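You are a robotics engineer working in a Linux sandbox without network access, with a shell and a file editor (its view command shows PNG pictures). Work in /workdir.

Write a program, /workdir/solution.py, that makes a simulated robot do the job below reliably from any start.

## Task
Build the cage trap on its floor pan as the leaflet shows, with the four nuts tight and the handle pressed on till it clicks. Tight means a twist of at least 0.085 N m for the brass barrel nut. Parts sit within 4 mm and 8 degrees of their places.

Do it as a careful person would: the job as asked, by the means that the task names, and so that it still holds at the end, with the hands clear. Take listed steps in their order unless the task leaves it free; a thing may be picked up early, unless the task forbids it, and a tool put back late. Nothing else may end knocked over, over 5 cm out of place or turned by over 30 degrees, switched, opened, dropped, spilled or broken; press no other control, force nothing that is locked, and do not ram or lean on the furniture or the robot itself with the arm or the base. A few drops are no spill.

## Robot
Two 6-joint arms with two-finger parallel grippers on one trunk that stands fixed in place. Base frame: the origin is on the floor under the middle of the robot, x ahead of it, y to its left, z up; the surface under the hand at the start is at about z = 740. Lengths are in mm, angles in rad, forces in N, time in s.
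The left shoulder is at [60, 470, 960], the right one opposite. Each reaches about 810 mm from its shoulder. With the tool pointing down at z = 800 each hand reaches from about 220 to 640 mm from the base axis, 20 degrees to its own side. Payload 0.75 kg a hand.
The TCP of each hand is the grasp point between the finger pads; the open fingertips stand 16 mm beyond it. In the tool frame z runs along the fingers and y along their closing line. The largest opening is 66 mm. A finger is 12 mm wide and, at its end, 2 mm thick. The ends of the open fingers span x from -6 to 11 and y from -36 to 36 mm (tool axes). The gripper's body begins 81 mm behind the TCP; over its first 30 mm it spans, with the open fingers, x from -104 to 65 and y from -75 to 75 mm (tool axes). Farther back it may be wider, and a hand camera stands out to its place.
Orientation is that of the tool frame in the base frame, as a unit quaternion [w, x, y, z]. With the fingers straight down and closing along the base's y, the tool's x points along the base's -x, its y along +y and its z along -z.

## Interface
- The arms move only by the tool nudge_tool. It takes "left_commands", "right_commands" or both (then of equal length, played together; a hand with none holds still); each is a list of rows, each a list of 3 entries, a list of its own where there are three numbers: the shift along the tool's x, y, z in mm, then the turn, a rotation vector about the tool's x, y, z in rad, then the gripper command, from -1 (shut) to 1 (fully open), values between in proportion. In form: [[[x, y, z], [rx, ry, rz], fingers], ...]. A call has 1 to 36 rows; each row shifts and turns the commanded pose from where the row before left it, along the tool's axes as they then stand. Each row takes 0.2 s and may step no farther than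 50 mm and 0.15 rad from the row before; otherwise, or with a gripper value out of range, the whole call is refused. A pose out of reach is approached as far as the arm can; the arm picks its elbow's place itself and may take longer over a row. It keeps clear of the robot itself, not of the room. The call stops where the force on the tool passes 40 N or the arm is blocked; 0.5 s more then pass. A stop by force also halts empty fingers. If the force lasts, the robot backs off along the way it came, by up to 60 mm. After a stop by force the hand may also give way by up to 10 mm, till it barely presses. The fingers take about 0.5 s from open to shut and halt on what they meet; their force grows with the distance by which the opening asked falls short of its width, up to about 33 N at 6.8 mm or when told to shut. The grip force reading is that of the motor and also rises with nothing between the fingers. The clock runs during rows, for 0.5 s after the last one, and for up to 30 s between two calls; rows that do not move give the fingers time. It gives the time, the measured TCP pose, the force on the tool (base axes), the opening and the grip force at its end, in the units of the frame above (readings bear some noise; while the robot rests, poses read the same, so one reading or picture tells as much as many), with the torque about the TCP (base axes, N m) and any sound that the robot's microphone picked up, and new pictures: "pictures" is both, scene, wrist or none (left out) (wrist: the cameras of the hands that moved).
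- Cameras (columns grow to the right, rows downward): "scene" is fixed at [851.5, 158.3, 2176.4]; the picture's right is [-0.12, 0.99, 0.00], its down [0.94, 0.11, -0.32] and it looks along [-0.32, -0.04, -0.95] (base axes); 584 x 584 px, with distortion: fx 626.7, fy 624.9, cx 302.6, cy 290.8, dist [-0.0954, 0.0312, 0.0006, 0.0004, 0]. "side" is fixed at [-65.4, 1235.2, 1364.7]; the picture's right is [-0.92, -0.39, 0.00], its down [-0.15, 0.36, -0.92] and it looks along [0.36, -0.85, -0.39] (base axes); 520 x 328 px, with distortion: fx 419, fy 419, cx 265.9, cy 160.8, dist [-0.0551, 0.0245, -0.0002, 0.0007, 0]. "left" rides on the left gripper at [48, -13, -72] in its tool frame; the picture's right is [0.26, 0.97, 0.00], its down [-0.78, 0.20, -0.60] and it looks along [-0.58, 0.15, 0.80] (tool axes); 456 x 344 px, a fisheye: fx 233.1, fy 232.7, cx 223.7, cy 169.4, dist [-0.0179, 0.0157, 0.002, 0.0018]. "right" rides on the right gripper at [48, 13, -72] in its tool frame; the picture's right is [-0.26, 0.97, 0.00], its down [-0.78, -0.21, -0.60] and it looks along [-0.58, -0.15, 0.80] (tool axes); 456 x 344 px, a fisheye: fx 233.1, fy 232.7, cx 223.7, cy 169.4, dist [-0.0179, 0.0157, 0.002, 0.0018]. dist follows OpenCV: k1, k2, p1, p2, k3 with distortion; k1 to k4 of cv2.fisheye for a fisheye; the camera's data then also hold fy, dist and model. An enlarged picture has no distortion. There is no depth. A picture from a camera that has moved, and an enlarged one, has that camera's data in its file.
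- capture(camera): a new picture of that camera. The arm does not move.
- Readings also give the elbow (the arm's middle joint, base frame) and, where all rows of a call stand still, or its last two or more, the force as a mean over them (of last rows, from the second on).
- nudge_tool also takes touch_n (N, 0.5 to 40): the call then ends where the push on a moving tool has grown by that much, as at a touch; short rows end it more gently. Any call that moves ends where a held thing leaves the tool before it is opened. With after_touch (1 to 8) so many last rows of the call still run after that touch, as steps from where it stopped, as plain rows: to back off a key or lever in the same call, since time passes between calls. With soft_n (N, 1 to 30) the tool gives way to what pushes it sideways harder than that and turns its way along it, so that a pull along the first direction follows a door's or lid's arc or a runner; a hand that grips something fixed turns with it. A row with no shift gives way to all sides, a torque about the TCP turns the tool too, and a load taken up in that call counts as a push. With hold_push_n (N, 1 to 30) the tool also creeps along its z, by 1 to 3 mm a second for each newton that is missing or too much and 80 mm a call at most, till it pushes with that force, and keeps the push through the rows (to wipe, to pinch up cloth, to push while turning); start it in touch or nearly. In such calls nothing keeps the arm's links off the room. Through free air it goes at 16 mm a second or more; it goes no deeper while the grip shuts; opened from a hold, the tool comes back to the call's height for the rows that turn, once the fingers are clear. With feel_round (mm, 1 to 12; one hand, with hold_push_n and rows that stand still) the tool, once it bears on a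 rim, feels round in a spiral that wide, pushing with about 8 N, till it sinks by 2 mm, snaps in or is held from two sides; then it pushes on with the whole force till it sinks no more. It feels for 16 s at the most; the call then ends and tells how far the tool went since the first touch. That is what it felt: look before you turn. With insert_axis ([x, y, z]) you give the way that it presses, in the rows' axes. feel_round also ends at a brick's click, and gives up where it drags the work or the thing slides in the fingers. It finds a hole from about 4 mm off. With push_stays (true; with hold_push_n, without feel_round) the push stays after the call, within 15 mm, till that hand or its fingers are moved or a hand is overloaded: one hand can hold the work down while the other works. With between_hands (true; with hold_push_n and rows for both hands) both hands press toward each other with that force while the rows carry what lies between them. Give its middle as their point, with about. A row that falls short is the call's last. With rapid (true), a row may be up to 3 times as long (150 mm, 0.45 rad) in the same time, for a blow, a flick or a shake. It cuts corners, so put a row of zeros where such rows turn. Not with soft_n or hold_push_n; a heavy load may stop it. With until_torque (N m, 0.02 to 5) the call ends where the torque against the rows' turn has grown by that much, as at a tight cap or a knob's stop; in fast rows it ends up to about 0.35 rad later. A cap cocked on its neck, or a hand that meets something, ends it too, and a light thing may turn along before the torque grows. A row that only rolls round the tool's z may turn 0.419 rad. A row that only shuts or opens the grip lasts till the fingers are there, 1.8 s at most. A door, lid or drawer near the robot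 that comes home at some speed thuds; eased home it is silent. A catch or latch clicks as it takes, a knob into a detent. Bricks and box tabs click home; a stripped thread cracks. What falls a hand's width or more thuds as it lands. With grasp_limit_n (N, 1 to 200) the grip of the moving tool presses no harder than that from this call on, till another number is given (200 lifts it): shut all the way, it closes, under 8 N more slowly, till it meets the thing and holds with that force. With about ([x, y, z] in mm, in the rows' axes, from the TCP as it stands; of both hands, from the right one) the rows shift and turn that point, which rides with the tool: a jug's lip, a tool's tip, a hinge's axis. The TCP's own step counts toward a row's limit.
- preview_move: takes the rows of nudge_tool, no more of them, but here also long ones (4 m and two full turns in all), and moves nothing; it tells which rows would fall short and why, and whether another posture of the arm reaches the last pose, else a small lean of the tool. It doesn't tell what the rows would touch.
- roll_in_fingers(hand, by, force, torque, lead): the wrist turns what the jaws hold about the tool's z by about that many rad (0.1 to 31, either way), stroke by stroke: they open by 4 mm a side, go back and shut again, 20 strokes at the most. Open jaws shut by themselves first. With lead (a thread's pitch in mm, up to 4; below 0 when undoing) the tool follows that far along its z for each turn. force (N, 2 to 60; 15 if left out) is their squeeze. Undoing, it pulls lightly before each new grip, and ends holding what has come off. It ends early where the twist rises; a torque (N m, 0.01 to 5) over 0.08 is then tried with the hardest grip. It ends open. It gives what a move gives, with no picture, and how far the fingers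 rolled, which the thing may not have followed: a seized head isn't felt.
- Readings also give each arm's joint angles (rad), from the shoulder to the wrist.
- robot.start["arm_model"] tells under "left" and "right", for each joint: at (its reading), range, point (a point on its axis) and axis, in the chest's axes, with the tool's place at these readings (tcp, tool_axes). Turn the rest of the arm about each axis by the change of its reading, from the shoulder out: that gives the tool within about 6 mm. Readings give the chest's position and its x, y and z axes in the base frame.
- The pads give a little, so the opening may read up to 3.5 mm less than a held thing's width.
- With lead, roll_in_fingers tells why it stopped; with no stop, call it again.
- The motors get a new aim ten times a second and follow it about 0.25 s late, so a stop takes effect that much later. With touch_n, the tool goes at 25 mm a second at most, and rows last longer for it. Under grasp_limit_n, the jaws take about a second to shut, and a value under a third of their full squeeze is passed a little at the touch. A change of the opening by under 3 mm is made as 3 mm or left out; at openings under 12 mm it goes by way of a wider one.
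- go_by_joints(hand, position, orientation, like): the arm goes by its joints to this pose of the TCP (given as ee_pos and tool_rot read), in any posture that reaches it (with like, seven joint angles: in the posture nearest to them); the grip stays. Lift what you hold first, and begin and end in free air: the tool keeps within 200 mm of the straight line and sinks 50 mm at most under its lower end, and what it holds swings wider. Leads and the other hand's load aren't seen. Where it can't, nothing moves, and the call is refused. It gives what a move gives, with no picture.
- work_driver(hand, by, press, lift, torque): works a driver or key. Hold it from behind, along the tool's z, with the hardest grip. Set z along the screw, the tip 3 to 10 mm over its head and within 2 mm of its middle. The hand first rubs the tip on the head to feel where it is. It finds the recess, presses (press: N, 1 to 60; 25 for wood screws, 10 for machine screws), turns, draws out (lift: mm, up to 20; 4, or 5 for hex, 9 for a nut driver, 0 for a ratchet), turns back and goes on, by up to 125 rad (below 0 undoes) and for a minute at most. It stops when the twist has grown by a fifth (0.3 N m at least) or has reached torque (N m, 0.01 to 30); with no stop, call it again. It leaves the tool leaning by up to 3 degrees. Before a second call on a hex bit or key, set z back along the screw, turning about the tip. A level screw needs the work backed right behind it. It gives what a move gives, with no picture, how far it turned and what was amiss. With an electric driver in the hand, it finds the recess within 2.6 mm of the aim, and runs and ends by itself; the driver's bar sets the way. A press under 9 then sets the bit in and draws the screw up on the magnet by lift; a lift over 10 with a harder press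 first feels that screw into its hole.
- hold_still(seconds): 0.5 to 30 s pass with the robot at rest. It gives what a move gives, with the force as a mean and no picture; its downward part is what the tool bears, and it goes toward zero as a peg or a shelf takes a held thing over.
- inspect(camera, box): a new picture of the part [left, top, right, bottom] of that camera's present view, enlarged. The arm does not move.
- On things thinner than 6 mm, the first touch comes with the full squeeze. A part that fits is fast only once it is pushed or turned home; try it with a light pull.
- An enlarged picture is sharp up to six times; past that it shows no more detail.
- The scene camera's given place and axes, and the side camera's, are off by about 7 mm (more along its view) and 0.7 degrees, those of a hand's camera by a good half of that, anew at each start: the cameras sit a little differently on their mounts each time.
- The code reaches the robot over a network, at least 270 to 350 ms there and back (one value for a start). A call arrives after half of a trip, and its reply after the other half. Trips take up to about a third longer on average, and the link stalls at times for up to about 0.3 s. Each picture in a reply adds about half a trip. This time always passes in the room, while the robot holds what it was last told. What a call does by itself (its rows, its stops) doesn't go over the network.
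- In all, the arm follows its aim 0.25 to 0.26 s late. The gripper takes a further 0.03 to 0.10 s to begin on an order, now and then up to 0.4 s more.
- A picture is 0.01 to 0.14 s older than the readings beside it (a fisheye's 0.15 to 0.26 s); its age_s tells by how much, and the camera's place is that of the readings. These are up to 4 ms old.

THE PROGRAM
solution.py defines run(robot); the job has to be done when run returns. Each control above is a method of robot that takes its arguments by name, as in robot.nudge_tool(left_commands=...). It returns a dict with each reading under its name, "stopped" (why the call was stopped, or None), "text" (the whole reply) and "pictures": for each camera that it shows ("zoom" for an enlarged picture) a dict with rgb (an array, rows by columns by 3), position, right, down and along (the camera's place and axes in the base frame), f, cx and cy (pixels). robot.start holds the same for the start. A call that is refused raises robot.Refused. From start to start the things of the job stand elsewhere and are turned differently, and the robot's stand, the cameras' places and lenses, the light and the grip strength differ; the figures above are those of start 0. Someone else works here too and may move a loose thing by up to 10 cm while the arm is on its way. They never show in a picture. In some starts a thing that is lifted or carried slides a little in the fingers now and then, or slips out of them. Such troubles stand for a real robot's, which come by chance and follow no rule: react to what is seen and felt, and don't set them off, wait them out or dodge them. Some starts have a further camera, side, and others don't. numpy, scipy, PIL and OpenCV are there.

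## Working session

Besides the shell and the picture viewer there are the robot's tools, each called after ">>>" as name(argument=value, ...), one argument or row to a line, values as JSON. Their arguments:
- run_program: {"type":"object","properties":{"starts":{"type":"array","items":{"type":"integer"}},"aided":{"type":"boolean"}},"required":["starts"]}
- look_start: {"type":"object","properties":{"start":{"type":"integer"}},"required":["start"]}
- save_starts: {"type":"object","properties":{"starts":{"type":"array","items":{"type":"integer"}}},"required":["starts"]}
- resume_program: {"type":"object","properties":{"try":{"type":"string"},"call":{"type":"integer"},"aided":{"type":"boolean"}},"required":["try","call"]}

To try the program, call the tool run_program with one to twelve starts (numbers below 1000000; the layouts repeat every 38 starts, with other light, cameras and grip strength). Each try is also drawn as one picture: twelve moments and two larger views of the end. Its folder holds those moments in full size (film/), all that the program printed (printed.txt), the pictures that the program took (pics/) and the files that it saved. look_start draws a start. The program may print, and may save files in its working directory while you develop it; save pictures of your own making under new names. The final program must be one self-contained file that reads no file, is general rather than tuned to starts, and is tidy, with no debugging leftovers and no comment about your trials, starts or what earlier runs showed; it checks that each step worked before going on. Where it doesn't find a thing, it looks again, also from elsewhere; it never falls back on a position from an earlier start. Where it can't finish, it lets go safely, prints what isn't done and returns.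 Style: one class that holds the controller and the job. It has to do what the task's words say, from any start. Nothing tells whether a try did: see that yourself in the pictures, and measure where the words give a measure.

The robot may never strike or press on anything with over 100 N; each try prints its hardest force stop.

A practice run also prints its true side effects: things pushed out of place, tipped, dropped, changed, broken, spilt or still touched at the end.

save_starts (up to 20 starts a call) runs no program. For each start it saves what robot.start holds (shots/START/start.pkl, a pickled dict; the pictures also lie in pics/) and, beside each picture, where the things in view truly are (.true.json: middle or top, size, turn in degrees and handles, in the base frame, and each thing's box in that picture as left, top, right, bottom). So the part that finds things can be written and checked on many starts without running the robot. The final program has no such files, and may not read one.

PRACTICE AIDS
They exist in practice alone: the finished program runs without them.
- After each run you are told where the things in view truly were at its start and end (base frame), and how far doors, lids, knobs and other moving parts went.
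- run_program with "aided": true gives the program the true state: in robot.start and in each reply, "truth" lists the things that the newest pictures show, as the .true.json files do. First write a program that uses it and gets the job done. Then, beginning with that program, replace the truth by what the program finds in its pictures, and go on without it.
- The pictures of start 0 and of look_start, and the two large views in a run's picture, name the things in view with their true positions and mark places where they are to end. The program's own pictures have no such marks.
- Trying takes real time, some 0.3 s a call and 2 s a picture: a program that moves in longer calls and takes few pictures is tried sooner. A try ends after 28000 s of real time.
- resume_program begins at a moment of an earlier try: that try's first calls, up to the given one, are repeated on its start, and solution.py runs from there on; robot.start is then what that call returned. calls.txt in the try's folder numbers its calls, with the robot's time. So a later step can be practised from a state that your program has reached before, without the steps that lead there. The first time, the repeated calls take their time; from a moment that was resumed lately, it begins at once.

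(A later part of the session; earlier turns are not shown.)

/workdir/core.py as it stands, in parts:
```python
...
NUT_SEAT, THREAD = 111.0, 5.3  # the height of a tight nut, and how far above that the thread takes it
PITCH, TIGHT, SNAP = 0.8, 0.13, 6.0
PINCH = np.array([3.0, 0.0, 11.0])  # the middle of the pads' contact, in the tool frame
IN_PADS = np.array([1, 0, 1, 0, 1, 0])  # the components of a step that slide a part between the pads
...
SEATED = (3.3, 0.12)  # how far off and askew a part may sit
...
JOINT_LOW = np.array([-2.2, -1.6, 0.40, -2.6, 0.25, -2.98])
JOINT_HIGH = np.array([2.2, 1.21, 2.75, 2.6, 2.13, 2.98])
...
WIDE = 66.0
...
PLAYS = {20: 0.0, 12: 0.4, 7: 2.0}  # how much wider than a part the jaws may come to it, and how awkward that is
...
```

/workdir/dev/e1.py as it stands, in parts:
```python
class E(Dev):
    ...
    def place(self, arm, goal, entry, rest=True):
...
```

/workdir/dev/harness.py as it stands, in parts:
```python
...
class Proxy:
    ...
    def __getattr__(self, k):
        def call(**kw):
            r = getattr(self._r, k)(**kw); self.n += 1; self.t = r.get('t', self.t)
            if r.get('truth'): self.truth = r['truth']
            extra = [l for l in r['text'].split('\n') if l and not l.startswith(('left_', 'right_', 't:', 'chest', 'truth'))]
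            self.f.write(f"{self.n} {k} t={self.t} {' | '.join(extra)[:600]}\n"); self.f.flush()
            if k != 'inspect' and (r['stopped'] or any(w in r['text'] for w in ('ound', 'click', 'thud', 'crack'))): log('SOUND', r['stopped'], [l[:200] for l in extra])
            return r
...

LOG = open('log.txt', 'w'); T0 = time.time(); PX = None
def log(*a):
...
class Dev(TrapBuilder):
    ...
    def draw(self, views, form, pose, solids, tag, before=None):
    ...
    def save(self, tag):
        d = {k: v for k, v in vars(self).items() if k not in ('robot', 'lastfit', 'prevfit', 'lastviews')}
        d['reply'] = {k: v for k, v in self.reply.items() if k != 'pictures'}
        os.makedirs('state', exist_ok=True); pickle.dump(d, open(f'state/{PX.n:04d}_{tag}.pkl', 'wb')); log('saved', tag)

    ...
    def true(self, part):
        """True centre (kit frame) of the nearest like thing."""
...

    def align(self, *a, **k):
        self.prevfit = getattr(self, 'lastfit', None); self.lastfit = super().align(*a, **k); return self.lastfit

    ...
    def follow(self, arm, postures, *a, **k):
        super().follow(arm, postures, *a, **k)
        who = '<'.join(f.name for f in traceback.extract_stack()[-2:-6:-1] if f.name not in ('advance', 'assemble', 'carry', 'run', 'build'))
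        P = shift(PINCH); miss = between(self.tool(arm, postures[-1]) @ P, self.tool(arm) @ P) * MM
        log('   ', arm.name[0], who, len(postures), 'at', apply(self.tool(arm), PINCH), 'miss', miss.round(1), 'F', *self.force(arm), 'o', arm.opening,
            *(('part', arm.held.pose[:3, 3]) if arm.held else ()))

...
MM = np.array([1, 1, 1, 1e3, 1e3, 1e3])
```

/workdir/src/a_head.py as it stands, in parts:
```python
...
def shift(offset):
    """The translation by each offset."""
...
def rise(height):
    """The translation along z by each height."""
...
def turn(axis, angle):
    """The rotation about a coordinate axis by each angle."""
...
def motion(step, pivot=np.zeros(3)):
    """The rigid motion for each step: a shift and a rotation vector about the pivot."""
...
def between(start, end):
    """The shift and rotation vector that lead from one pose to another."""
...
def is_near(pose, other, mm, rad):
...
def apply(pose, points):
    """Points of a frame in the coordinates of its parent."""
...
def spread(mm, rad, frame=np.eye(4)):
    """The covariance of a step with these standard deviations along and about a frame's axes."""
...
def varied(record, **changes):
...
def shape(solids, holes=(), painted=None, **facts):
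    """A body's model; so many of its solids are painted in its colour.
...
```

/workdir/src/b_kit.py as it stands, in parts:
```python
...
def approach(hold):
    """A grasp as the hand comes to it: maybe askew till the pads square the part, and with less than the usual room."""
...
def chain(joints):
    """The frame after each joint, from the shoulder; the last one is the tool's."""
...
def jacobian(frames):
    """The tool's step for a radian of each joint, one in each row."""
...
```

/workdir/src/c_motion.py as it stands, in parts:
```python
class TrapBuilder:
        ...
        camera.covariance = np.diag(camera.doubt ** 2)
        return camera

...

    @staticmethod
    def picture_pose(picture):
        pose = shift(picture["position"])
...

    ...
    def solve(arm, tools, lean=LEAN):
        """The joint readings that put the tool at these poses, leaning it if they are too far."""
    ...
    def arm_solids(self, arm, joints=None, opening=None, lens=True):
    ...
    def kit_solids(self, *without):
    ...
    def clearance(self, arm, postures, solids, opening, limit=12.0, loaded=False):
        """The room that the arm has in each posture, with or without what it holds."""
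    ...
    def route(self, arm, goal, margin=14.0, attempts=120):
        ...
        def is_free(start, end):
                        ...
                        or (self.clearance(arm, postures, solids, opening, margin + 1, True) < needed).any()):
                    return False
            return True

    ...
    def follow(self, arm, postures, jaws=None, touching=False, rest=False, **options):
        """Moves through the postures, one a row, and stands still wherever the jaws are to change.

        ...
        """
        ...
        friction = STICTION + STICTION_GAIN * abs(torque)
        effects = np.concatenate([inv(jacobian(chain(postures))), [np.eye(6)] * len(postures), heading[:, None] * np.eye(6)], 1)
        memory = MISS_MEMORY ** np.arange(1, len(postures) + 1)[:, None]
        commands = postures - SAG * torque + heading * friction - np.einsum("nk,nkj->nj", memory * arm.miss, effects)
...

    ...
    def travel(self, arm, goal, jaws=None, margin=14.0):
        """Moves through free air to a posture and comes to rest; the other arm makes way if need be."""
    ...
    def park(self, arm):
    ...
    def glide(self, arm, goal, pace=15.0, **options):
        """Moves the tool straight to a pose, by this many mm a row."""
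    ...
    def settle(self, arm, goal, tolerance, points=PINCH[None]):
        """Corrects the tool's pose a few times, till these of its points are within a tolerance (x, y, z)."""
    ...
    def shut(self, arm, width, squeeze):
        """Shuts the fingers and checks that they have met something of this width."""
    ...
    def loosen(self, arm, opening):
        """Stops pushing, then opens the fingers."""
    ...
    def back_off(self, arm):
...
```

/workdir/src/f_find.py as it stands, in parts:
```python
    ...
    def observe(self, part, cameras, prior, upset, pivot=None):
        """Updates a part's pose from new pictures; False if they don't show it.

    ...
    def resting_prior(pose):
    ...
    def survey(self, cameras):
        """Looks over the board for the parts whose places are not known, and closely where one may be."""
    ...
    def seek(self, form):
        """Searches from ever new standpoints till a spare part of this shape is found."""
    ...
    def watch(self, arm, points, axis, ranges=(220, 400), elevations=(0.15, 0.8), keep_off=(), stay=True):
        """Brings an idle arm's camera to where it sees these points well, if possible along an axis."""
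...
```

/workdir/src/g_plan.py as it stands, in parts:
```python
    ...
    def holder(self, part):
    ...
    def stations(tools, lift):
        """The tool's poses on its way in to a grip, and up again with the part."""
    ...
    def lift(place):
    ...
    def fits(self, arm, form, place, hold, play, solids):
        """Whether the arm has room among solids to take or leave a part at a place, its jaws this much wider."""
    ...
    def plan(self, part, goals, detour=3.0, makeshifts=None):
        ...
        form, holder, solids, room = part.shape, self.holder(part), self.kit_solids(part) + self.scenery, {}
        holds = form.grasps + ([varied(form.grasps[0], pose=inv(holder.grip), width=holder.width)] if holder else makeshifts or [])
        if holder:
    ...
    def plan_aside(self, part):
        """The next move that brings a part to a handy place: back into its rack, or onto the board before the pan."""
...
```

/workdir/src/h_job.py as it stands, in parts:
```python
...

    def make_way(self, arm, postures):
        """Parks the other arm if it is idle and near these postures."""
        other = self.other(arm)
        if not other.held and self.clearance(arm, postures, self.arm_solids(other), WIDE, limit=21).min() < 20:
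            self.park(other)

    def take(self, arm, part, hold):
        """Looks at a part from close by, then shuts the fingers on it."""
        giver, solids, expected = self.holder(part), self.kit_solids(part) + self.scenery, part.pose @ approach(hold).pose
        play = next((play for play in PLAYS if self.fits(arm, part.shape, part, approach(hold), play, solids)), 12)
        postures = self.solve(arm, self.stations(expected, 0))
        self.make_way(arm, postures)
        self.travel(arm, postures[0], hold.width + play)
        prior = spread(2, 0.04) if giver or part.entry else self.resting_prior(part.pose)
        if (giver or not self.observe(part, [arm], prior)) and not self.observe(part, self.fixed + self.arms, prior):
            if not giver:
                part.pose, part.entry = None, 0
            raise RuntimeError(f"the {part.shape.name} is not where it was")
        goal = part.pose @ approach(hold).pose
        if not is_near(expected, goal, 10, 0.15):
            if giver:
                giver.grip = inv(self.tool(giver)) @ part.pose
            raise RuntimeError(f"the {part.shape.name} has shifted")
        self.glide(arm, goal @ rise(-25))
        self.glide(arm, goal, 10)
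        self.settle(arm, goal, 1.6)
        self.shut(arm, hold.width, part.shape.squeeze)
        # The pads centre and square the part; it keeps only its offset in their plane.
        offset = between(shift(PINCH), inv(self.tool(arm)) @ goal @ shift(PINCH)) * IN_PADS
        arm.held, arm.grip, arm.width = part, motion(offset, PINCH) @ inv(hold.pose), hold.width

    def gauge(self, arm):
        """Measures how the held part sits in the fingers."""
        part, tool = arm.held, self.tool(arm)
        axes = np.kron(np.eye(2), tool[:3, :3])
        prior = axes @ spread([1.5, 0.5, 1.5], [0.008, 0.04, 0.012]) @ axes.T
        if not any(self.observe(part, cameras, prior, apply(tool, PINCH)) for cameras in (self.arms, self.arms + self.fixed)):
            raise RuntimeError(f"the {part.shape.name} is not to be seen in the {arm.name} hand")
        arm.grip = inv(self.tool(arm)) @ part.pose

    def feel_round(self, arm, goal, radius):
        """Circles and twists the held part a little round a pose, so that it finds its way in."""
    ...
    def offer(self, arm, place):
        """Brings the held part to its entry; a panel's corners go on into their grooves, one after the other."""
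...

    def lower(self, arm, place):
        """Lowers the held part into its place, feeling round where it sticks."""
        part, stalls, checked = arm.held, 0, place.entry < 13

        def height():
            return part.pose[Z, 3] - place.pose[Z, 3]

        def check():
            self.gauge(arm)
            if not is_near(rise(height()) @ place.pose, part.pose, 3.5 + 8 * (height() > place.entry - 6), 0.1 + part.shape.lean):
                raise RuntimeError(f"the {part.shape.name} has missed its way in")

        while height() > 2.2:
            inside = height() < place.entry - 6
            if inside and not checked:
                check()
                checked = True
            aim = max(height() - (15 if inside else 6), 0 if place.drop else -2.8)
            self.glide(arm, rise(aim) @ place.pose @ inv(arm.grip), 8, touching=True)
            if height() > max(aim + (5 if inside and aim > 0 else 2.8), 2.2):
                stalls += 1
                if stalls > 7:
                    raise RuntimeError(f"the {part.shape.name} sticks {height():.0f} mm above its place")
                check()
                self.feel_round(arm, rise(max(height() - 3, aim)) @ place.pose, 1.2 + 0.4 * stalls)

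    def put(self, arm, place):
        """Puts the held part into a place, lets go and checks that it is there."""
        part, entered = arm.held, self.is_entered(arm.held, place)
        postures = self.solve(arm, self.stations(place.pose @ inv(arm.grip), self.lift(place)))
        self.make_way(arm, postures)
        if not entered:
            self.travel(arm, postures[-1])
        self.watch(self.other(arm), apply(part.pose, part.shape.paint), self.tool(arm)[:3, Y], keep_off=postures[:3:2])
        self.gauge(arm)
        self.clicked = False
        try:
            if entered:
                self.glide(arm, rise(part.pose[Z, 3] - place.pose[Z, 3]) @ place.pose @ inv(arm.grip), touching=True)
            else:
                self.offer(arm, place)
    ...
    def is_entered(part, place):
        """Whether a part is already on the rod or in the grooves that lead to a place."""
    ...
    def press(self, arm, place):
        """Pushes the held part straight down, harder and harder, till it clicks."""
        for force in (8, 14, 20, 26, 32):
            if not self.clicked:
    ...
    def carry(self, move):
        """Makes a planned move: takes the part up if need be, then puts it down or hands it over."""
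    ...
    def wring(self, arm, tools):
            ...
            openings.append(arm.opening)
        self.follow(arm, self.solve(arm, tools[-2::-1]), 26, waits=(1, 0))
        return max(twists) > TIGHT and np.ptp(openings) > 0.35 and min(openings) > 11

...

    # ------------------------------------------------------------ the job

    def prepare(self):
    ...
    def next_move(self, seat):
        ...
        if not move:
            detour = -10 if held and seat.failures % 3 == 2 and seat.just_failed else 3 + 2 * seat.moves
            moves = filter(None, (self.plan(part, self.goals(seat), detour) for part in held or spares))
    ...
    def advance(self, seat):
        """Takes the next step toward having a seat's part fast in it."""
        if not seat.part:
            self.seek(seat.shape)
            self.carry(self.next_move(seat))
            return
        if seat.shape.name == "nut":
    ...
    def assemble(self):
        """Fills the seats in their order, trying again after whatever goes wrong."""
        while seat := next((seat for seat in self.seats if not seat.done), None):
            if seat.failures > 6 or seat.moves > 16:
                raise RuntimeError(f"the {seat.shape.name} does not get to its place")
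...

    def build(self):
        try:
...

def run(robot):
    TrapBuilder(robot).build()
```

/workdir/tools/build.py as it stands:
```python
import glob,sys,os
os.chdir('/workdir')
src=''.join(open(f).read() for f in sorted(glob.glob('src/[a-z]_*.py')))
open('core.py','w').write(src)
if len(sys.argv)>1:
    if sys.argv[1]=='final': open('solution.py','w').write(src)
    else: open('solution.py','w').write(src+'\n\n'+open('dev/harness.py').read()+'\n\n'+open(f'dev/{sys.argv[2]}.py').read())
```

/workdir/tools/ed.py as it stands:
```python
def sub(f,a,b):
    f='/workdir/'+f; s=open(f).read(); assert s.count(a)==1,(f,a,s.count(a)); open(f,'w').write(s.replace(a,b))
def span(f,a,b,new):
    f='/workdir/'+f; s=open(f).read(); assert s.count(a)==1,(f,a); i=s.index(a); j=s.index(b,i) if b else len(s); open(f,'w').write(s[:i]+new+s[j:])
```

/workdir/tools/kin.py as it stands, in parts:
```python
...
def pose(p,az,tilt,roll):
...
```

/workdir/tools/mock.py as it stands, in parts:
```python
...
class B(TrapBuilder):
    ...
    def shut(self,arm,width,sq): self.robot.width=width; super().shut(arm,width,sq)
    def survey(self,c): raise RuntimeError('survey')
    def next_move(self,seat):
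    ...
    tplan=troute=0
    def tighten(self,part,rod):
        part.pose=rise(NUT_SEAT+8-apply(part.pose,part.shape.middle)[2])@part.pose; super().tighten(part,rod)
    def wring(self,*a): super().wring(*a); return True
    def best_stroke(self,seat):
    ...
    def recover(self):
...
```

```bash
cd /workdir && python3 - <<'E'
import sys; sys.path.insert(0,'tools')
from ed import *
sub('src/c_motion.py','''        effects = np.concatenate([inv(jacobian(chain(postures))), [np.eye(6)] * len(postures), heading[:, None] * np.eye(6)], 1)
''','''        effects = np.concatenate([inv(jacobian(chain(postures.clip(JOINT_LOW, JOINT_HIGH)))),
                                  [np.eye(6)] * len(postures), heading[:, None] * np.eye(6)], 1)
''')
sub('src/f_find.py','''        """Updates a part's pose from new pictures; False if they don't show it.''','''        """Updates a part's pose from new pictures of these cameras, or else of all; False if they don't show it.''')
sub('src/f_find.py','''            return False
        part.pose = best.pose @''','''            return len(cameras) < len(self.cameras) and self.observe(part, self.arms + self.fixed, prior, upset, pivot)
        part.pose = best.pose @''')
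span('src/h_job.py','    def make_way(','    def feel_round(','''    def make_way(self, arm, postures):
        """Parks the other arm if it is idle and near these postures."""
        other = self.other(arm)
        if not other.held and self.clearance(arm, postures, self.arm_solids(other), WIDE, 21, True).min() < 20:
            self.park(other)

    def take(self, arm, part, hold):
        """Looks at a part from close by, then shuts the fingers on it."""
        giver, solids, expected = self.holder(part), self.kit_solids(part) + self.scenery, part.pose @ approach(hold).pose
        play = next((play for play in PLAYS if self.fits(arm, part.shape, part, approach(hold), play, solids)), 12)
        postures = self.solve(arm, self.stations(expected, 0))
        self.make_way(arm, postures)
        self.travel(arm, postures[0], hold.width + play)
        if giver:
            self.gauge(giver)
        else:
            self.locate(part, [arm])
        goal = part.pose @ approach(hold).pose
        if not is_near(expected, goal, 10, 0.15):
            raise RuntimeError(f"the {part.shape.name} has shifted")
        self.glide(arm, goal @ rise(-25))
        self.glide(arm, goal, 10)
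        self.settle(arm, goal, 1.6)
        self.shut(arm, hold.width, part.shape.squeeze)
        # The pads centre and square the part; it keeps only its offset in their plane.
        offset = between(shift(PINCH), inv(self.tool(arm)) @ goal @ shift(PINCH)) * IN_PADS
        arm.held, arm.grip, arm.width = part, motion(offset, PINCH) @ inv(hold.pose), hold.width

    def locate(self, part, cameras):
        """Measures where a resting part is, and forgets its place if it is gone."""
        in_slot = spread([1, 2, 0.3], [0.05, 0.005, 0.015], part.pose)
        priors = (in_slot, in_slot) if part.shape.slotted and part.entry else (self.resting_prior(part.pose), SHOVE)
        if not self.observe(part, cameras, *priors):
            part.pose, part.entry = None, 0
            raise RuntimeError(f"the {part.shape.name} is not where it was")

    def gauge(self, arm):
        """Measures how the held part sits in the fingers, and tells whether it has stayed put there."""
        part, tool, before = arm.held, self.tool(arm), arm.grip
        if not self.observe(part, self.arms, spread([1.5, 0.5, 1.5], [0.008, 0.04, 0.012], tool),
                            spread([7, 0, 7], [0, 0.2, 0], tool), apply(tool, PINCH)):
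            raise RuntimeError(f"the {part.shape.name} is not to be seen in the {arm.name} hand")
        arm.grip = inv(self.tool(arm)) @ part.pose
        return is_near(inv(before), inv(arm.grip), 3.5, 0.08)

''')
span('src/h_job.py','    def lower(','    @staticmethod\n    def is_entered','''    def lower(self, arm, place):
        """Lowers the held part into its place, feeling round where it sticks."""
        part, form, stalls, inside = arm.held, arm.held.shape, 0, place.entry < 13

        def heights():
            return (apply(part.pose, form.corners) - apply(place.pose, form.corners))[:, Z]

        def is_inside():
            self.gauge(arm)
            play = 3.5 if heights().mean() < place.entry - 6 else 11
            if np.ptp(heights()) > 8 + 100 * form.lean or not is_near(
                    rise(heights().mean()) @ place.pose, part.pose, play, 0.1 + form.lean):
                raise RuntimeError(f"the {form.name} has missed its way in")
            return heights().max() < place.entry - 3

        while heights().mean() > 2.2:
            inside = inside or (heights().mean() < place.entry - 6 and is_inside())
            stride = 15 if inside and place.entry > 20 else 6
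            aim = max(heights().mean() - stride, 0 if place.drop else -2.8)
            self.glide(arm, rise(aim) @ place.pose @ inv(arm.grip), 8, touching=True)
            if heights().mean() > max(aim + (5 if stride > 6 and aim > 0 else 2.8), 2.2):
                stalls += 1
                if stalls > 7:
                    raise RuntimeError(f"the {form.name} sticks {heights().mean():.0f} mm above its place")
                inside = is_inside() or inside
                self.feel_round(arm, rise(max(heights().mean() - 3, aim)) @ place.pose, 1.2 + 0.4 * stalls)

    def put(self, arm, place):
        """Puts the held part into a place, lets go and checks that it is there; one that has slid needs a new plan first."""
        part, entered = arm.held, self.is_entered(arm.held, place)
        postures = self.solve(arm, self.stations(place.pose @ inv(arm.grip), self.lift(place)))
        self.make_way(arm, postures)
        if not entered:
            self.travel(arm, postures[-1])
        self.watch(self.other(arm), apply(part.pose, part.shape.paint), self.tool(arm)[:3, Y], keep_off=postures[:3:2])
        if not self.gauge(arm):
            return
        try:
            if entered:
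                self.glide(arm, rise(part.pose[Z, 3] - place.pose[Z, 3]) @ place.pose @ inv(arm.grip), touching=True)
            else:
                self.offer(arm, place)
            self.clicked = False
            self.lower(arm, place)
            if place.seat and part.shape.name == "handle":
                self.press(arm, place)
                place.seat.part = part
        except RuntimeError:
            self.follow(arm, arm.joints[None], touching=True)
            self.glide(arm, rise(place.pose[Z, 3] + self.lift(place) - part.pose[Z, 3]) @ self.tool(arm), touching=True)
            raise
        self.loosen(arm, arm.width + 10)
        part.pose, part.entry = rise(-place.drop) @ place.pose, place.entry + place.drop
        self.back_off(arm)
        if not self.observe(part, self.arms, spread(1, 0.015), spread([4, 4, 4 + place.drop / 3], 0.1)):
            raise RuntimeError(f"the {part.shape.name} is not to be seen where it was put")
        if place.seat:
            if not is_near(rise(-place.drop) @ place.pose, part.pose, *SEATED):
                raise RuntimeError(f"the {part.shape.name} does not sit as it should")
            place.seat.part = part

''')
sub('src/h_job.py','for force in (8, 14, 20, 26, 32):','for force in (14, 28, 38, 46, 54):  # friction takes over a third of it')
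sub('src/h_job.py','''self.follow(arm, self.solve(arm, tools[-2::-1]), 26, waits=(1, 0))
        return max(twists) > TIGHT and np.ptp(openings) > 0.35''','''self.follow(arm, self.solve(arm, tools[-2::-1]), 26)
        return max(twists) > TIGHT and np.ptp(openings) > 0.15''')
span('src/h_job.py','    def tighten(','    # ------------------------------------------------------------ the job','''    def spin(self, arm, tools, sink, height, way):
        """Screws a nut from a height down by a way (mm) with a light grip, in strokes that sink by so much each."""
        self.settle(arm, rise(max(height, 0)) @ tools[0], 2)
        heights = height - sink * (np.arange(np.ceil(way / sink))[:, None] + np.linspace(0, 1, len(tools)))
        strokes = self.solve(arm, rise(heights.clip(0) - 0.5) @ tools)
        self.follow(arm, np.concatenate([strokes[:, 1:], strokes[:, -2::-1]], 1).reshape(-1, 6),
                    np.tile(np.repeat([0, 26], len(tools) - 1), len(strokes)), grasp_limit_n=8)

    def tighten(self, part, rod):
        """Runs a nut down its rod, then turns it tight."""
        seat = shift([*rod, NUT_SEAT])
        arm, hold, angles = self.best_stroke(seat)
        postures = self.solve(arm, seat @ turn(Z, angles[::2]) @ hold.pose)

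        def measure():
            self.observe(part, self.arms, spread([0.4, 0.4, 1.5], 0.01), spread([1, 1, 2], 0))
            return apply(part.pose, part.shape.middle)[Z] - part.shape.middle[Z] - NUT_SEAT

        self.make_way(arm, postures)
        self.travel(arm, self.solve(arm, rise(30) @ self.tool(arm, postures[0])), 26)
        self.watch(self.other(arm), apply(rise(12) @ part.pose, part.shape.corners), np.zeros(3), elevations=(0.1, 0.45),
                   keep_off=postures)
        height = measure()
        seat[:2, 3] += np.clip(apply(part.pose, part.shape.middle)[:2] - rod, -1.5, 1.5)
        tools = seat @ turn(Z, angles) @ hold.pose
        self.glide(arm, rise(height) @ tools[0], 10)
        datum, way = max(height - THREAD, 0), 0
        for _ in range(9):
            if way < 1.9 and height < 1.6 and self.wring(arm, seat @ turn(Z, angles[0] - np.linspace(0, 0.8, 8)) @ hold.pose):
                self.glide(arm, rise(30) @ self.tool(arm))
                return
            way = np.clip(height - datum + 0.3, 0.4, 1.9)
            self.spin(arm, tools, np.ptp(angles) * PITCH / (2 * np.pi), height, way)
            height = measure()
        raise RuntimeError("the nut does not get tight")

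''')
sub('src/h_job.py','seat.failures % 3 == 2','seat.failures % 4 == 3')
sub('src/h_job.py','seat.failures > 6 or','seat.failures > 11 or')
sub('src/h_job.py','''        if not seat.part:
            self.seek(seat.shape)''','''        if not seat.part:
            if seat.just_failed and any(part.pose is None for part in self.parts):
                self.survey(self.fixed + self.arms)
            self.seek(seat.shape)''')
sub('src/g_plan.py','pose=inv(holder.grip), width=holder.width)] if holder else makeshifts or [])','pose=inv(holder.grip), width=holder.width, room=-1)]\n                               if holder else makeshifts or [])')
span('src/h_job.py','    def build(','def run(','''    def withdraw(self):
        """Sets aside whatever the hands still hold, and brings them clear of the work."""
        for arm in self.arms * 5:
            with contextlib.suppress(RuntimeError, self.robot.Refused):
                self.recover()
                if arm.held and (move := self.plan_aside(arm.held)):
                    self.carry(move)
                else:
                    self.park(arm)

    def build(self):
        try:
            self.prepare()
            self.assemble()
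        except (RuntimeError, self.robot.Refused) as error:
            print(f"Stopped, since {error}. Not done: {', '.join(seat.shape.name for seat in self.seats if not seat.done)}.")
        if self.scenery:
            self.withdraw()


''')
E
python3 tools/build.py && cd tools && export OMP_NUM_THREADS=1 && (timeout 500 python3 mock.py 0 7 2 18 2>&1 | grep -v Trying > /tmp/m1.txt & timeout 500 python3 mock.py 5 9 10 13 2>&1 | grep -v Trying > /tmp/m2.txt; wait; cat /tmp/m1.txt /tmp/m2.txt)
```

```text
0 (0, 0) OK sim 834 calls 371 pics 135 cpu 14 plan 9 route 2  |trea L |cup L |guar L |post Ldown[handle] Rdown L,  R,  Rdown L,  R |pane L,  L |pane L |roof R |nut L (l5.2/0),  R (r2.0/30),  R (l5.2/0),  R (r5.2/0) |hand L3.0 |leve R |shut L
7 (0, -50) OK sim 839 calls 356 pics 127 cpu 13 plan 7 route 3  |trea L |cup L |guar L |post Rdown L,  R,  R,  R |pane L,  L |pane L |roof R |nut R (l5.2/0),  R (r2.1/8),  R (l5.2/0),  R (r5.2/0) |hand R3.0 |leve R |shut Lair R
2 (100, -150) OK sim 856 calls 372 pics 133 cpu 13 plan 7 route 3  |trea R |cup R |guar Lair R |post Rdown L,  R,  R,  R |pane Lair R16,  L8 |pane L8 |roof R |nut R (l0.9/45),  R (r2.1/30),  R (l2.1/38),  R (r5.2/0) |hand Rair L3.0 |leve R |shut Lair R
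18 (100, 0) OK sim 1014 calls 438 pics 164 cpu 29 plan 23 route 3  |trea L3 |cup L3 |guar L |post Rdown~0.12/0.0[nut] Ldown~0.04/-4.5[lever] Rdown L,  Rdown R10,  Rdown L,  R |pane L16,  L |pane L |roof Rair L |nut L (l1.6/23),  R (r1.2/45),  Rdown L (l5.2/0),  R (r2.0/23) |hand Rdown L3.0 |leve Rdown R |shut Lair R
5 (100, -100) OK sim 937 calls 403 pics 144 cpu 19 plan 13 route 3  |trea L3 |cup Rdown~0.14/-0.8 R |guar L |post Rdown L,  R,  R,  R |pane Lair R25,  L |pane L |roof R |nut Rdown L (l1.4/45),  R (r2.1/38),  R (l2.5/23),  R (r5.2/0) |hand Rdown R3.0 |leve R |shut Lair R
9 (50, -100) OK sim 956 calls 399 pics 144 cpu 28 plan 20 route 4  |trea L3 |cup R |guar L |post Ldown~0.21/-5.5[lever] ERR[the left arm has no free way] Ldown~0.08/-4.8[lever] Rdown L,  R,  R,  R |pane Lair R,  L |pane L |roof R |nut R (l2.0/45),  R (r2.4/15),  R (l5.6/0),  R (r5.2/0) |hand Rdown R3.0 |leve Ldown R |shut Lair R
10 (50, -100) OK sim 970 calls 407 pics 146 cpu 34 plan 17 route 3  |trea R |cup R |guar L |post Rair~0.12/0.0[handle] Ldown[handle] Rdown L,  R,  R,  R |pane Lair R,  L |pane L |roof R |nut R (l2.0/45),  R (r2.2/15),  R (l5.2/0),  R (r5.2/0) |hand R3.0 |leve ERR[no way lever]+++++ Rdown2~0.12/0.0 Rdown R |shut Lair R
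13 (100, -50) OK sim 893 calls 389 pics 142 cpu 19 plan 14 route 2  |trea L3 |cup Rdown L |guar L |post Rdown~0.09/0.0[nut] Rdown L,  R,  Rdown L,  R |pane L16,  L |pane L |roof R |nut L (l1.8/30),  R (r1.6/38),  L (l5.2/0),  R (r2.7/8) |hand L3.0 |leve R |shut Lair R
```

```bash
cd /workdir && python3 - <<'E'
import sys; sys.path.insert(0,'tools')
from ed import *
sub('dev/harness.py',"(r['stopped'] or any(w in r['text'] for w in ('ound', 'click', 'thud', 'crack'))): log('SOUND', r['stopped'], [l[:200] for l in extra])","(r['stopped'] or r.get('heard')): log('SOUND', r['stopped'], r.get('heard'))")
sub('dev/harness.py',"('robot', 'lastfit', 'prevfit', 'lastviews')","('robot', 'lastfit', 'fitlog', 'lastviews')")
span('dev/harness.py','    def align(','    def survey(','''    fitlog = []

    def align(self, *a, **k):
        self.lastfit = super().align(*a, **k); self.fitlog = self.fitlog[-3:] + [self.lastfit]; return self.lastfit

    def observe(self, part, cameras, *a):
        p0 = part.pose; ok = super().observe(part, cameras, *a); who = sys._getframe(1).f_code.co_name; ms = ' '.join('%.2f' % f.match for f in self.fitlog)
        log('observe', who, part.shape.name, ok, 'match', ms, self.lastfit.count, 'step', (between(p0 @ shift(part.shape.middle), part.pose @ shift(part.shape.middle)) * MM).round(1),
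            'at', apply(part.pose, part.shape.middle).round(1), 'true', self.true(part))
        self.draw(self.lastviews, part.shape, part.pose, self.kit_solids(part), f'{who} {part.shape.name} {ms}')
        views = [varied(v, image=cv2.imencode('.jpg', v.image.astype(np.uint8), [1, 96])[1], maps={}, camera=v.camera.name) for v in self.lastviews]
        pickle.dump(dict(n=PX.n, who=who, name=part.shape.name, before=p0, after=part.pose, ok=ok, args=a, views=views, solids=self.kit_solids(part), true=self.true(part)), OBS); OBS.flush()
        return ok

''')
sub('dev/harness.py',"LOG = open('log.txt', 'w');","OBS = open('obs.pkl', 'wb'); MOV = open('mov.pkl', 'wb'); LOG = open('log.txt', 'w');")
sub('dev/harness.py','''        super().follow(arm, postures, *a, **k)
''','''        q0, c0 = arm.joints, arm.command; super().follow(arm, postures, *a, **k)
        pickle.dump(dict(n=PX.n, arm=arm.name, q0=q0, c0=c0, postures=postures, q=arm.joints, c=arm.command, k=k, mass=arm.held.shape.mass if arm.held else 0, x=arm.miss.copy(), who=sys._getframe(1).f_code.co_name), MOV); MOV.flush()
''')
sub('dev/harness.py',"len(postures), 'at', apply(self.tool(arm), PINCH), 'miss'","len(postures), 'at', apply(self.tool(arm), PINCH).round(1), 'miss'")
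sub('dev/harness.py',"('part', arm.held.pose[:3, 3])","('part', arm.held.pose[:3, 3].round(1))")
sub('tools/mock.py',"    def wring(self,*a): super().wring(*a); return True","    flip=True\n    def wring(self,*a): super().wring(*a); self.flip=not self.flip; return self.flip")
E
cp /tmp/w.py tools/nuts.py; python3 tools/build.py dev job && cd tools && OMP_NUM_THREADS=1 timeout 200 python3 mock.py 1 2>&1 | grep -v Trying
```

```text
1 (50, 50) OK sim 1024 calls 440 pics 152 cpu 21 plan 15 route 2  |trea L |cup L |guar L |post Ldown~0.10/0.0[lever] Rdown L,  Rdown L,  L,  R |pane L,  L |pane L |roof Rair L |nut L~0.02/0.0 (l5.2/0),  R (l1.3/45),  Rdown L (l5.2/0),  R (l2.0/23) |hand Rair L3.0 |leve L |shut L
```

>>> run_program(
  starts=[0,7,13,1],
  aided=true,
)

```text
start 0: the program ran to its end; ended at 495 s after 304 calls; force stops 0; side effects: none; picture: runs/019_start0/film.png
truly, at the start (base frame, mm): yellow treadle middle [325.0, 182.0, 778.0], turned -90.0 degrees; orange bait cup middle [330.0, 31.0, 771.0], turned 30.0 degrees; grooved corner post middle [388.0, -143.0, 810.0], turned -90.0 degrees; grooved corner post middle [388.0, -205.0, 810.0], turned -90.0 degrees; grooved corner post middle [388.0, -267.0, 810.0], turned -90.0 degrees; grooved corner post middle [388.0, -329.0, 810.0], turned -90.0 degrees; long green side panel middle [555.0, 360.0, 808.0], turned -90.0 degrees; long green side panel middle [490.0, 360.0, 808.0], turned -90.0 degrees; green end panel middle [365.0, 445.0, 808.0], turned 0.0 degrees; low grey bait guard middle [365.0, 375.0, 789.0], turned 0.0 degrees; red drop shutter middle [365.0, 302.0, 825.0], turned 0.0 degrees; trap roof middle [515.0, -240.0, 786.0], turned -90.0 degrees; blue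 trigger lever middle [599.0, 102.0, 748.0], turned -88.0 degrees; brass barrel nut middle [273.0, -188.0, 766.0], turned 21.0 degrees; brass barrel nut middle [330.0, -280.0, 766.0], turned 32.0 degrees; brass barrel nut middle [424.0, -306.0, 766.0], turned -177.0 degrees
truly, at the end (base frame, mm): yellow treadle middle [451.0, 29.0, 773.0], turned -89.0 degrees; orange bait cup middle [450.0, 119.0, 774.0], turned 121.0 degrees; grooved corner post middle [372.0, -169.0, 810.0], turned -89.0 degrees; grooved corner post middle [374.0, -231.0, 810.0], turned -89.0 degrees; grooved corner post middle [375.0, -293.0, 810.0], turned -89.0 degrees; grooved corner post middle [377.0, -355.0, 810.0], turned -89.0 degrees; long green side panel middle [524.0, 338.0, 808.0], turned -89.0 degrees; long green side panel middle [459.0, 336.0, 808.0], turned -89.0 degrees; green end panel middle [336.0, 418.0, 808.0], turned 1.0 degrees; low grey bait guard middle [449.0, 92.0, 792.0], turned -179.0 degrees; red drop shutter middle [339.0, 274.0, 825.0], turned 1.0 degrees; trap roof middle [501.0, -263.0, 786.0], turned -89.0 degrees; blue trigger lever middle [599.0, 102.0, 748.0], turned -88.0 degrees; brass barrel nut middle [258.0, -217.0, 766.0], turned 22.0 degrees; brass barrel nut middle [318.0, -307.0, 766.0], turned 34.0 degrees; brass barrel nut middle [412.0, -331.0, 766.0], turned -176.0 degrees
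Trying again, since the handle has shifted.
Trying again, since the handle has shifted.
Trying again, since the left arm was stopped: stopped in row 5 (left hand): the arm was blocked; the commanded pose is now the measured one.
Trying again, since the left arm was stopped: stopped in row 6 (left hand): the arm was blocked; the commanded pose is now the measured one.
Trying again, since the left hand is held up.
Trying again, since the left hand shut to 0.0 mm instead of 18 mm.
Trying again, since the left hand shut to 0.0 mm instead of 18 mm.
Trying again, since the left hand shut to 0.0 mm instead of 18 mm.
Trying again, since the left hand shut to 0.0 mm instead of 18 mm.
Trying again, since the left hand shut to 0.0 mm instead of 18 mm.
Trying again, since the left hand shut to 0.0 mm instead of 18 mm.
Trying again, since the left hand shut to 0.0 mm instead of 18 mm.
Stopped, since the corner post does not get to its place. Not done: corner post, corner post, corner post, corner post, long panel, long panel, end panel, roof, nut, nut, nut, nut, handle, lever, shutter.

start 7: the program ran to its end; ended at 444 s after 248 calls; force stops 0; side effects: none; picture: runs/019_start7/film.png
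truly, at the start (base frame, mm): yellow treadle middle [325.0, 132.0, 778.0], turned -90.0 degrees; orange bait cup middle [404.0, -150.0, 771.0], turned 176.0 degrees; grooved corner post middle [388.0, -193.0, 810.0], turned -90.0 degrees; grooved corner post middle [388.0, -255.0, 810.0], turned -90.0 degrees; grooved corner post middle [388.0, -317.0, 810.0], turned -90.0 degrees; grooved corner post middle [388.0, -379.0, 810.0], turned -90.0 degrees; long green side panel middle [555.0, 310.0, 808.0], turned -90.0 degrees; long green side panel middle [490.0, 310.0, 808.0], turned -90.0 degrees; green end panel middle [365.0, 395.0, 808.0], turned 0.0 degrees; low grey bait guard middle [365.0, 325.0, 789.0], turned 0.0 degrees; red drop shutter middle [365.0, 252.0, 825.0], turned 0.0 degrees; trap roof middle [515.0, -290.0, 786.0], turned -90.0 degrees; blue trigger lever middle [288.0, -39.0, 766.0], turned 66.0 degrees; brass barrel nut middle [397.0, -427.0, 766.0], turned -166.0 degrees; brass barrel nut middle [421.0, -329.0, 766.0], turned 170.0 degrees; brass barrel nut middle [349.0, -258.0, 766.0], turned 59.0 degrees
truly, at the end (base frame, mm): yellow treadle middle [488.0, -19.0, 773.0], turned -90.0 degrees; orange bait cup middle [337.0, 33.0, 771.0], turned 14.0 degrees; grooved corner post middle [412.0, -213.0, 810.0], turned -42.0 degrees; grooved corner post middle [410.0, -279.0, 810.0], turned -89.0 degrees; grooved corner post middle [411.0, -341.0, 810.0], turned -89.0 degrees; grooved corner post middle [412.0, -403.0, 810.0], turned -89.0 degrees; long green side panel middle [569.0, 288.0, 808.0], turned -89.0 degrees; long green side panel middle [504.0, 287.0, 808.0], turned -89.0 degrees; green end panel middle [378.0, 371.0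, 808.0], turned 1.0 degrees; low grey bait guard middle [379.0, 301.0, 789.0], turned 1.0 degrees; red drop shutter middle [380.0, 225.0, 825.0], turned 1.0 degrees; trap roof middle [538.0, -312.0, 786.0], turned -89.0 degrees; blue trigger lever middle [307.0, -64.0, 766.0], turned 67.0 degrees; brass barrel nut middle [421.0, -451.0, 766.0], turned -165.0 degrees; brass barrel nut middle [444.0, -352.0, 766.0], turned 171.0 degrees; brass barrel nut middle [371.0, -282.0, 766.0], turned 60.0 degrees
Trying again, since the left hand is held up.
Trying again, since the bait cup has shifted.
Trying again, since the right hand is held up.
Trying again, since the right hand is held up.
Trying again, since the right hand is held up.
Trying again, since the right hand is held up.
Trying again, since the right hand is held up.
Trying again, since the right hand is held up.
Trying again, since the right hand is held up.
Trying again, since the right hand is held up.
Trying again, since the right hand is held up.
Trying again, since the bait cup sticks 7 mm above its place.
Stopped, since the bait cup does not get to its place. Not done: bait cup, bait guard, corner post, corner post, corner post, corner post, long panel, long panel, end panel, roof, nut, nut, nut, nut, handle, lever, shutter.

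start 13: the program ran to its end; ended at 755 s after 369 calls; force stops 1, the hardest at 40 N; side effects: none; picture: runs/019_start13/film.png
truly, at the start (base frame, mm): yellow treadle middle [425.0, 132.0, 778.0], turned -90.0 degrees; orange bait cup middle [374.0, -134.0, 771.0], turned 84.0 degrees; grooved corner post middle [488.0, -193.0, 810.0], turned -90.0 degrees; grooved corner post middle [488.0, -255.0, 810.0], turned -90.0 degrees; grooved corner post middle [488.0, -317.0, 810.0], turned -90.0 degrees; grooved corner post middle [488.0, -379.0, 810.0], turned -90.0 degrees; long green side panel middle [655.0, 310.0, 808.0], turned -90.0 degrees; long green side panel middle [590.0, 310.0, 808.0], turned -90.0 degrees; green end panel middle [465.0, 395.0, 808.0], turned 0.0 degrees; low grey bait guard middle [465.0, 325.0, 789.0], turned 0.0 degrees; red drop shutter middle [465.0, 252.0, 825.0], turned 0.0 degrees; trap roof middle [615.0, -290.0, 786.0], turned -90.0 degrees; blue trigger lever middle [430.0, -27.0, 766.0], turned 88.0 degrees; brass barrel nut middle [512.0, -151.0, 766.0], turned -177.0 degrees; brass barrel nut middle [480.0, -411.0, 766.0], turned -110.0 degrees; brass barrel nut middle [449.0, -325.0, 766.0], turned -78.0 degrees
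truly, at the end (base frame, mm): yellow treadle middle [573.0, 5.0, 773.0], turned -90.0 degrees; orange bait cup middle [571.0, 94.0, 774.0], turned -68.0 degrees; grooved corner post middle [486.0, -57.0, 772.0], turned 0.0 degrees; grooved corner post middle [523.0, 119.0, 813.0], turned -88.0 degrees; grooved corner post middle [622.0, -95.0, 813.0], turned 90.0 degrees; grooved corner post middle [622.0, 119.0, 813.0], turned -180.0 degrees; long green side panel middle [656.0, 312.0, 808.0], turned -90.0 degrees; long green side panel middle [591.0, 311.0, 808.0], turned -90.0 degrees; green end panel middle [466.0, 396.0, 808.0], turned 0.0 degrees; low grey bait guard middle [573.0, 64.0, 792.0], turned 180.0 degrees; red drop shutter middle [466.0, 252.0, 825.0], turned 0.0 degrees; trap roof middle [617.0, -289.0, 786.0], turned -90.0 degrees; blue trigger lever middle [431.0, -26.0, 766.0], turned 88.0 degrees; brass barrel nut middle [427.0, -229.0, 766.0], turned 178.0 degrees; brass barrel nut middle [482.0, -410.0, 766.0], turned -110.0 degrees; brass barrel nut middle [451.0, -324.0, 766.0], turned -78.0 degrees
Trying again, since the right arm was stopped: stopped in row 19 (right hand): the held thing left the tool; the commanded pose is now the measured one.
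Trying again, since the corner post has shifted.
Trying again, since the right hand is held up.
Trying again, since the right arm was stopped: stopped in row 4 (right hand): the force on the tool passed its limit at 40 N (the readings are from after the stop); the commanded pose is now the measured one.
Trying again, since the corner post has shifted.
Trying again, since there is no way to bring the corner post to its place.
Trying again, since the right hand is held up.
Trying again, since there is no way to bring the corner post to its place.
Trying again, since there is no way to bring the corner post to its place.
Trying again, since there is no way to bring the corner post to its place.
Trying again, since there is no way to bring the corner post to its place.
Trying again, since there is no way to bring the corner post to its place.
Trying again, since there is no way to bring the corner post to its place.
Stopped, since the corner post does not get to its place. Not done: corner post, long panel, long panel, end panel, roof, nut, nut, nut, nut, handle, lever, shutter.

start 1: the program ran to its end; ended at 2176 s after 1128 calls; force stops 0; side effects: none; picture: runs/019_start1/film.png
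truly, at the start (base frame, mm): yellow treadle middle [375.0, 232.0, 778.0], turned -90.0 degrees; orange bait cup middle [300.0, 121.0, 760.0], turned -56.0 degrees; grooved corner post middle [438.0, -93.0, 810.0], turned -90.0 degrees; grooved corner post middle [438.0, -155.0, 810.0], turned -90.0 degrees; grooved corner post middle [438.0, -217.0, 810.0], turned -90.0 degrees; grooved corner post middle [438.0, -279.0, 810.0], turned -90.0 degrees; long green side panel middle [605.0, 410.0, 808.0], turned -90.0 degrees; long green side panel middle [540.0, 410.0, 808.0], turned -90.0 degrees; green end panel middle [415.0, 495.0, 808.0], turned 0.0 degrees; low grey bait guard middle [415.0, 425.0, 789.0], turned 0.0 degrees; red drop shutter middle [415.0, 352.0, 825.0], turned 0.0 degrees; trap roof middle [565.0, -190.0, 786.0], turned -90.0 degrees; blue trigger lever middle [638.0, 128.0, 766.0], turned -26.0 degrees; brass barrel nut middle [313.0, -39.0, 748.0], turned 142.0 degrees; brass barrel nut middle [371.0, -194.0, 766.0], turned 165.0 degrees; brass barrel nut middle [475.0, -158.0, 766.0], turned 40.0 degrees
truly, at the end (base frame, mm): yellow treadle middle [521.0, 102.0, 773.0], turned -90.0 degrees; orange bait cup middle [521.0, 192.0, 774.0], turned -134.0 degrees; grooved corner post middle [472.0, 217.0, 813.0], turned -90.0 degrees; grooved corner post middle [570.0, 217.0, 813.0], turned -179.0 degrees; grooved corner post middle [570.0, 3.0, 813.0], turned 90.0 degrees; grooved corner post middle [472.0, 3.0, 813.0], turned -2.0 degrees; long green side panel middle [470.0, 109.0, 815.0], turned -90.0 degrees; long green side panel middle [574.0, 110.0, 815.0], turned -90.0 degrees; green end panel middle [522.0, 220.0, 815.0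], turned 0.0 degrees; low grey bait guard middle [521.0, 162.0, 792.0], turned -180.0 degrees; red drop shutter middle [520.0, -1.0, 832.0], turned 0.0 degrees; trap roof middle [521.0, 110.0, 882.0], turned -90.0 degrees; blue trigger lever middle [531.0, 37.0, 877.0], turned -66.0 degrees; brass barrel nut middle [572.0, 220.0, 877.0], turned 126.0 degrees; brass barrel nut middle [573.0, 0.0, 877.0], turned -4.0 degrees; brass barrel nut middle [469.0, 0.0, 877.0], turned -36.0 degrees
Trying again, since the nut is not where it was.
Trying again, since the lever has missed its way in.
Trying again, since the lever does not sit as it should.
Trying again, since the lever has missed its way in.
Trying again, since the lever is not to be seen in the left hand.
Trying again, since the lever has missed its way in.
Trying again, since the lever has missed its way in.
Trying again, since the lever has missed its way in.
Trying again, since the lever is not to be seen in the left hand.
Trying again, since the lever has missed its way in.
Trying again, since the shutter has shifted.
Trying again, since the left hand is held up.
Trying again, since the shutter has missed its way in.
```

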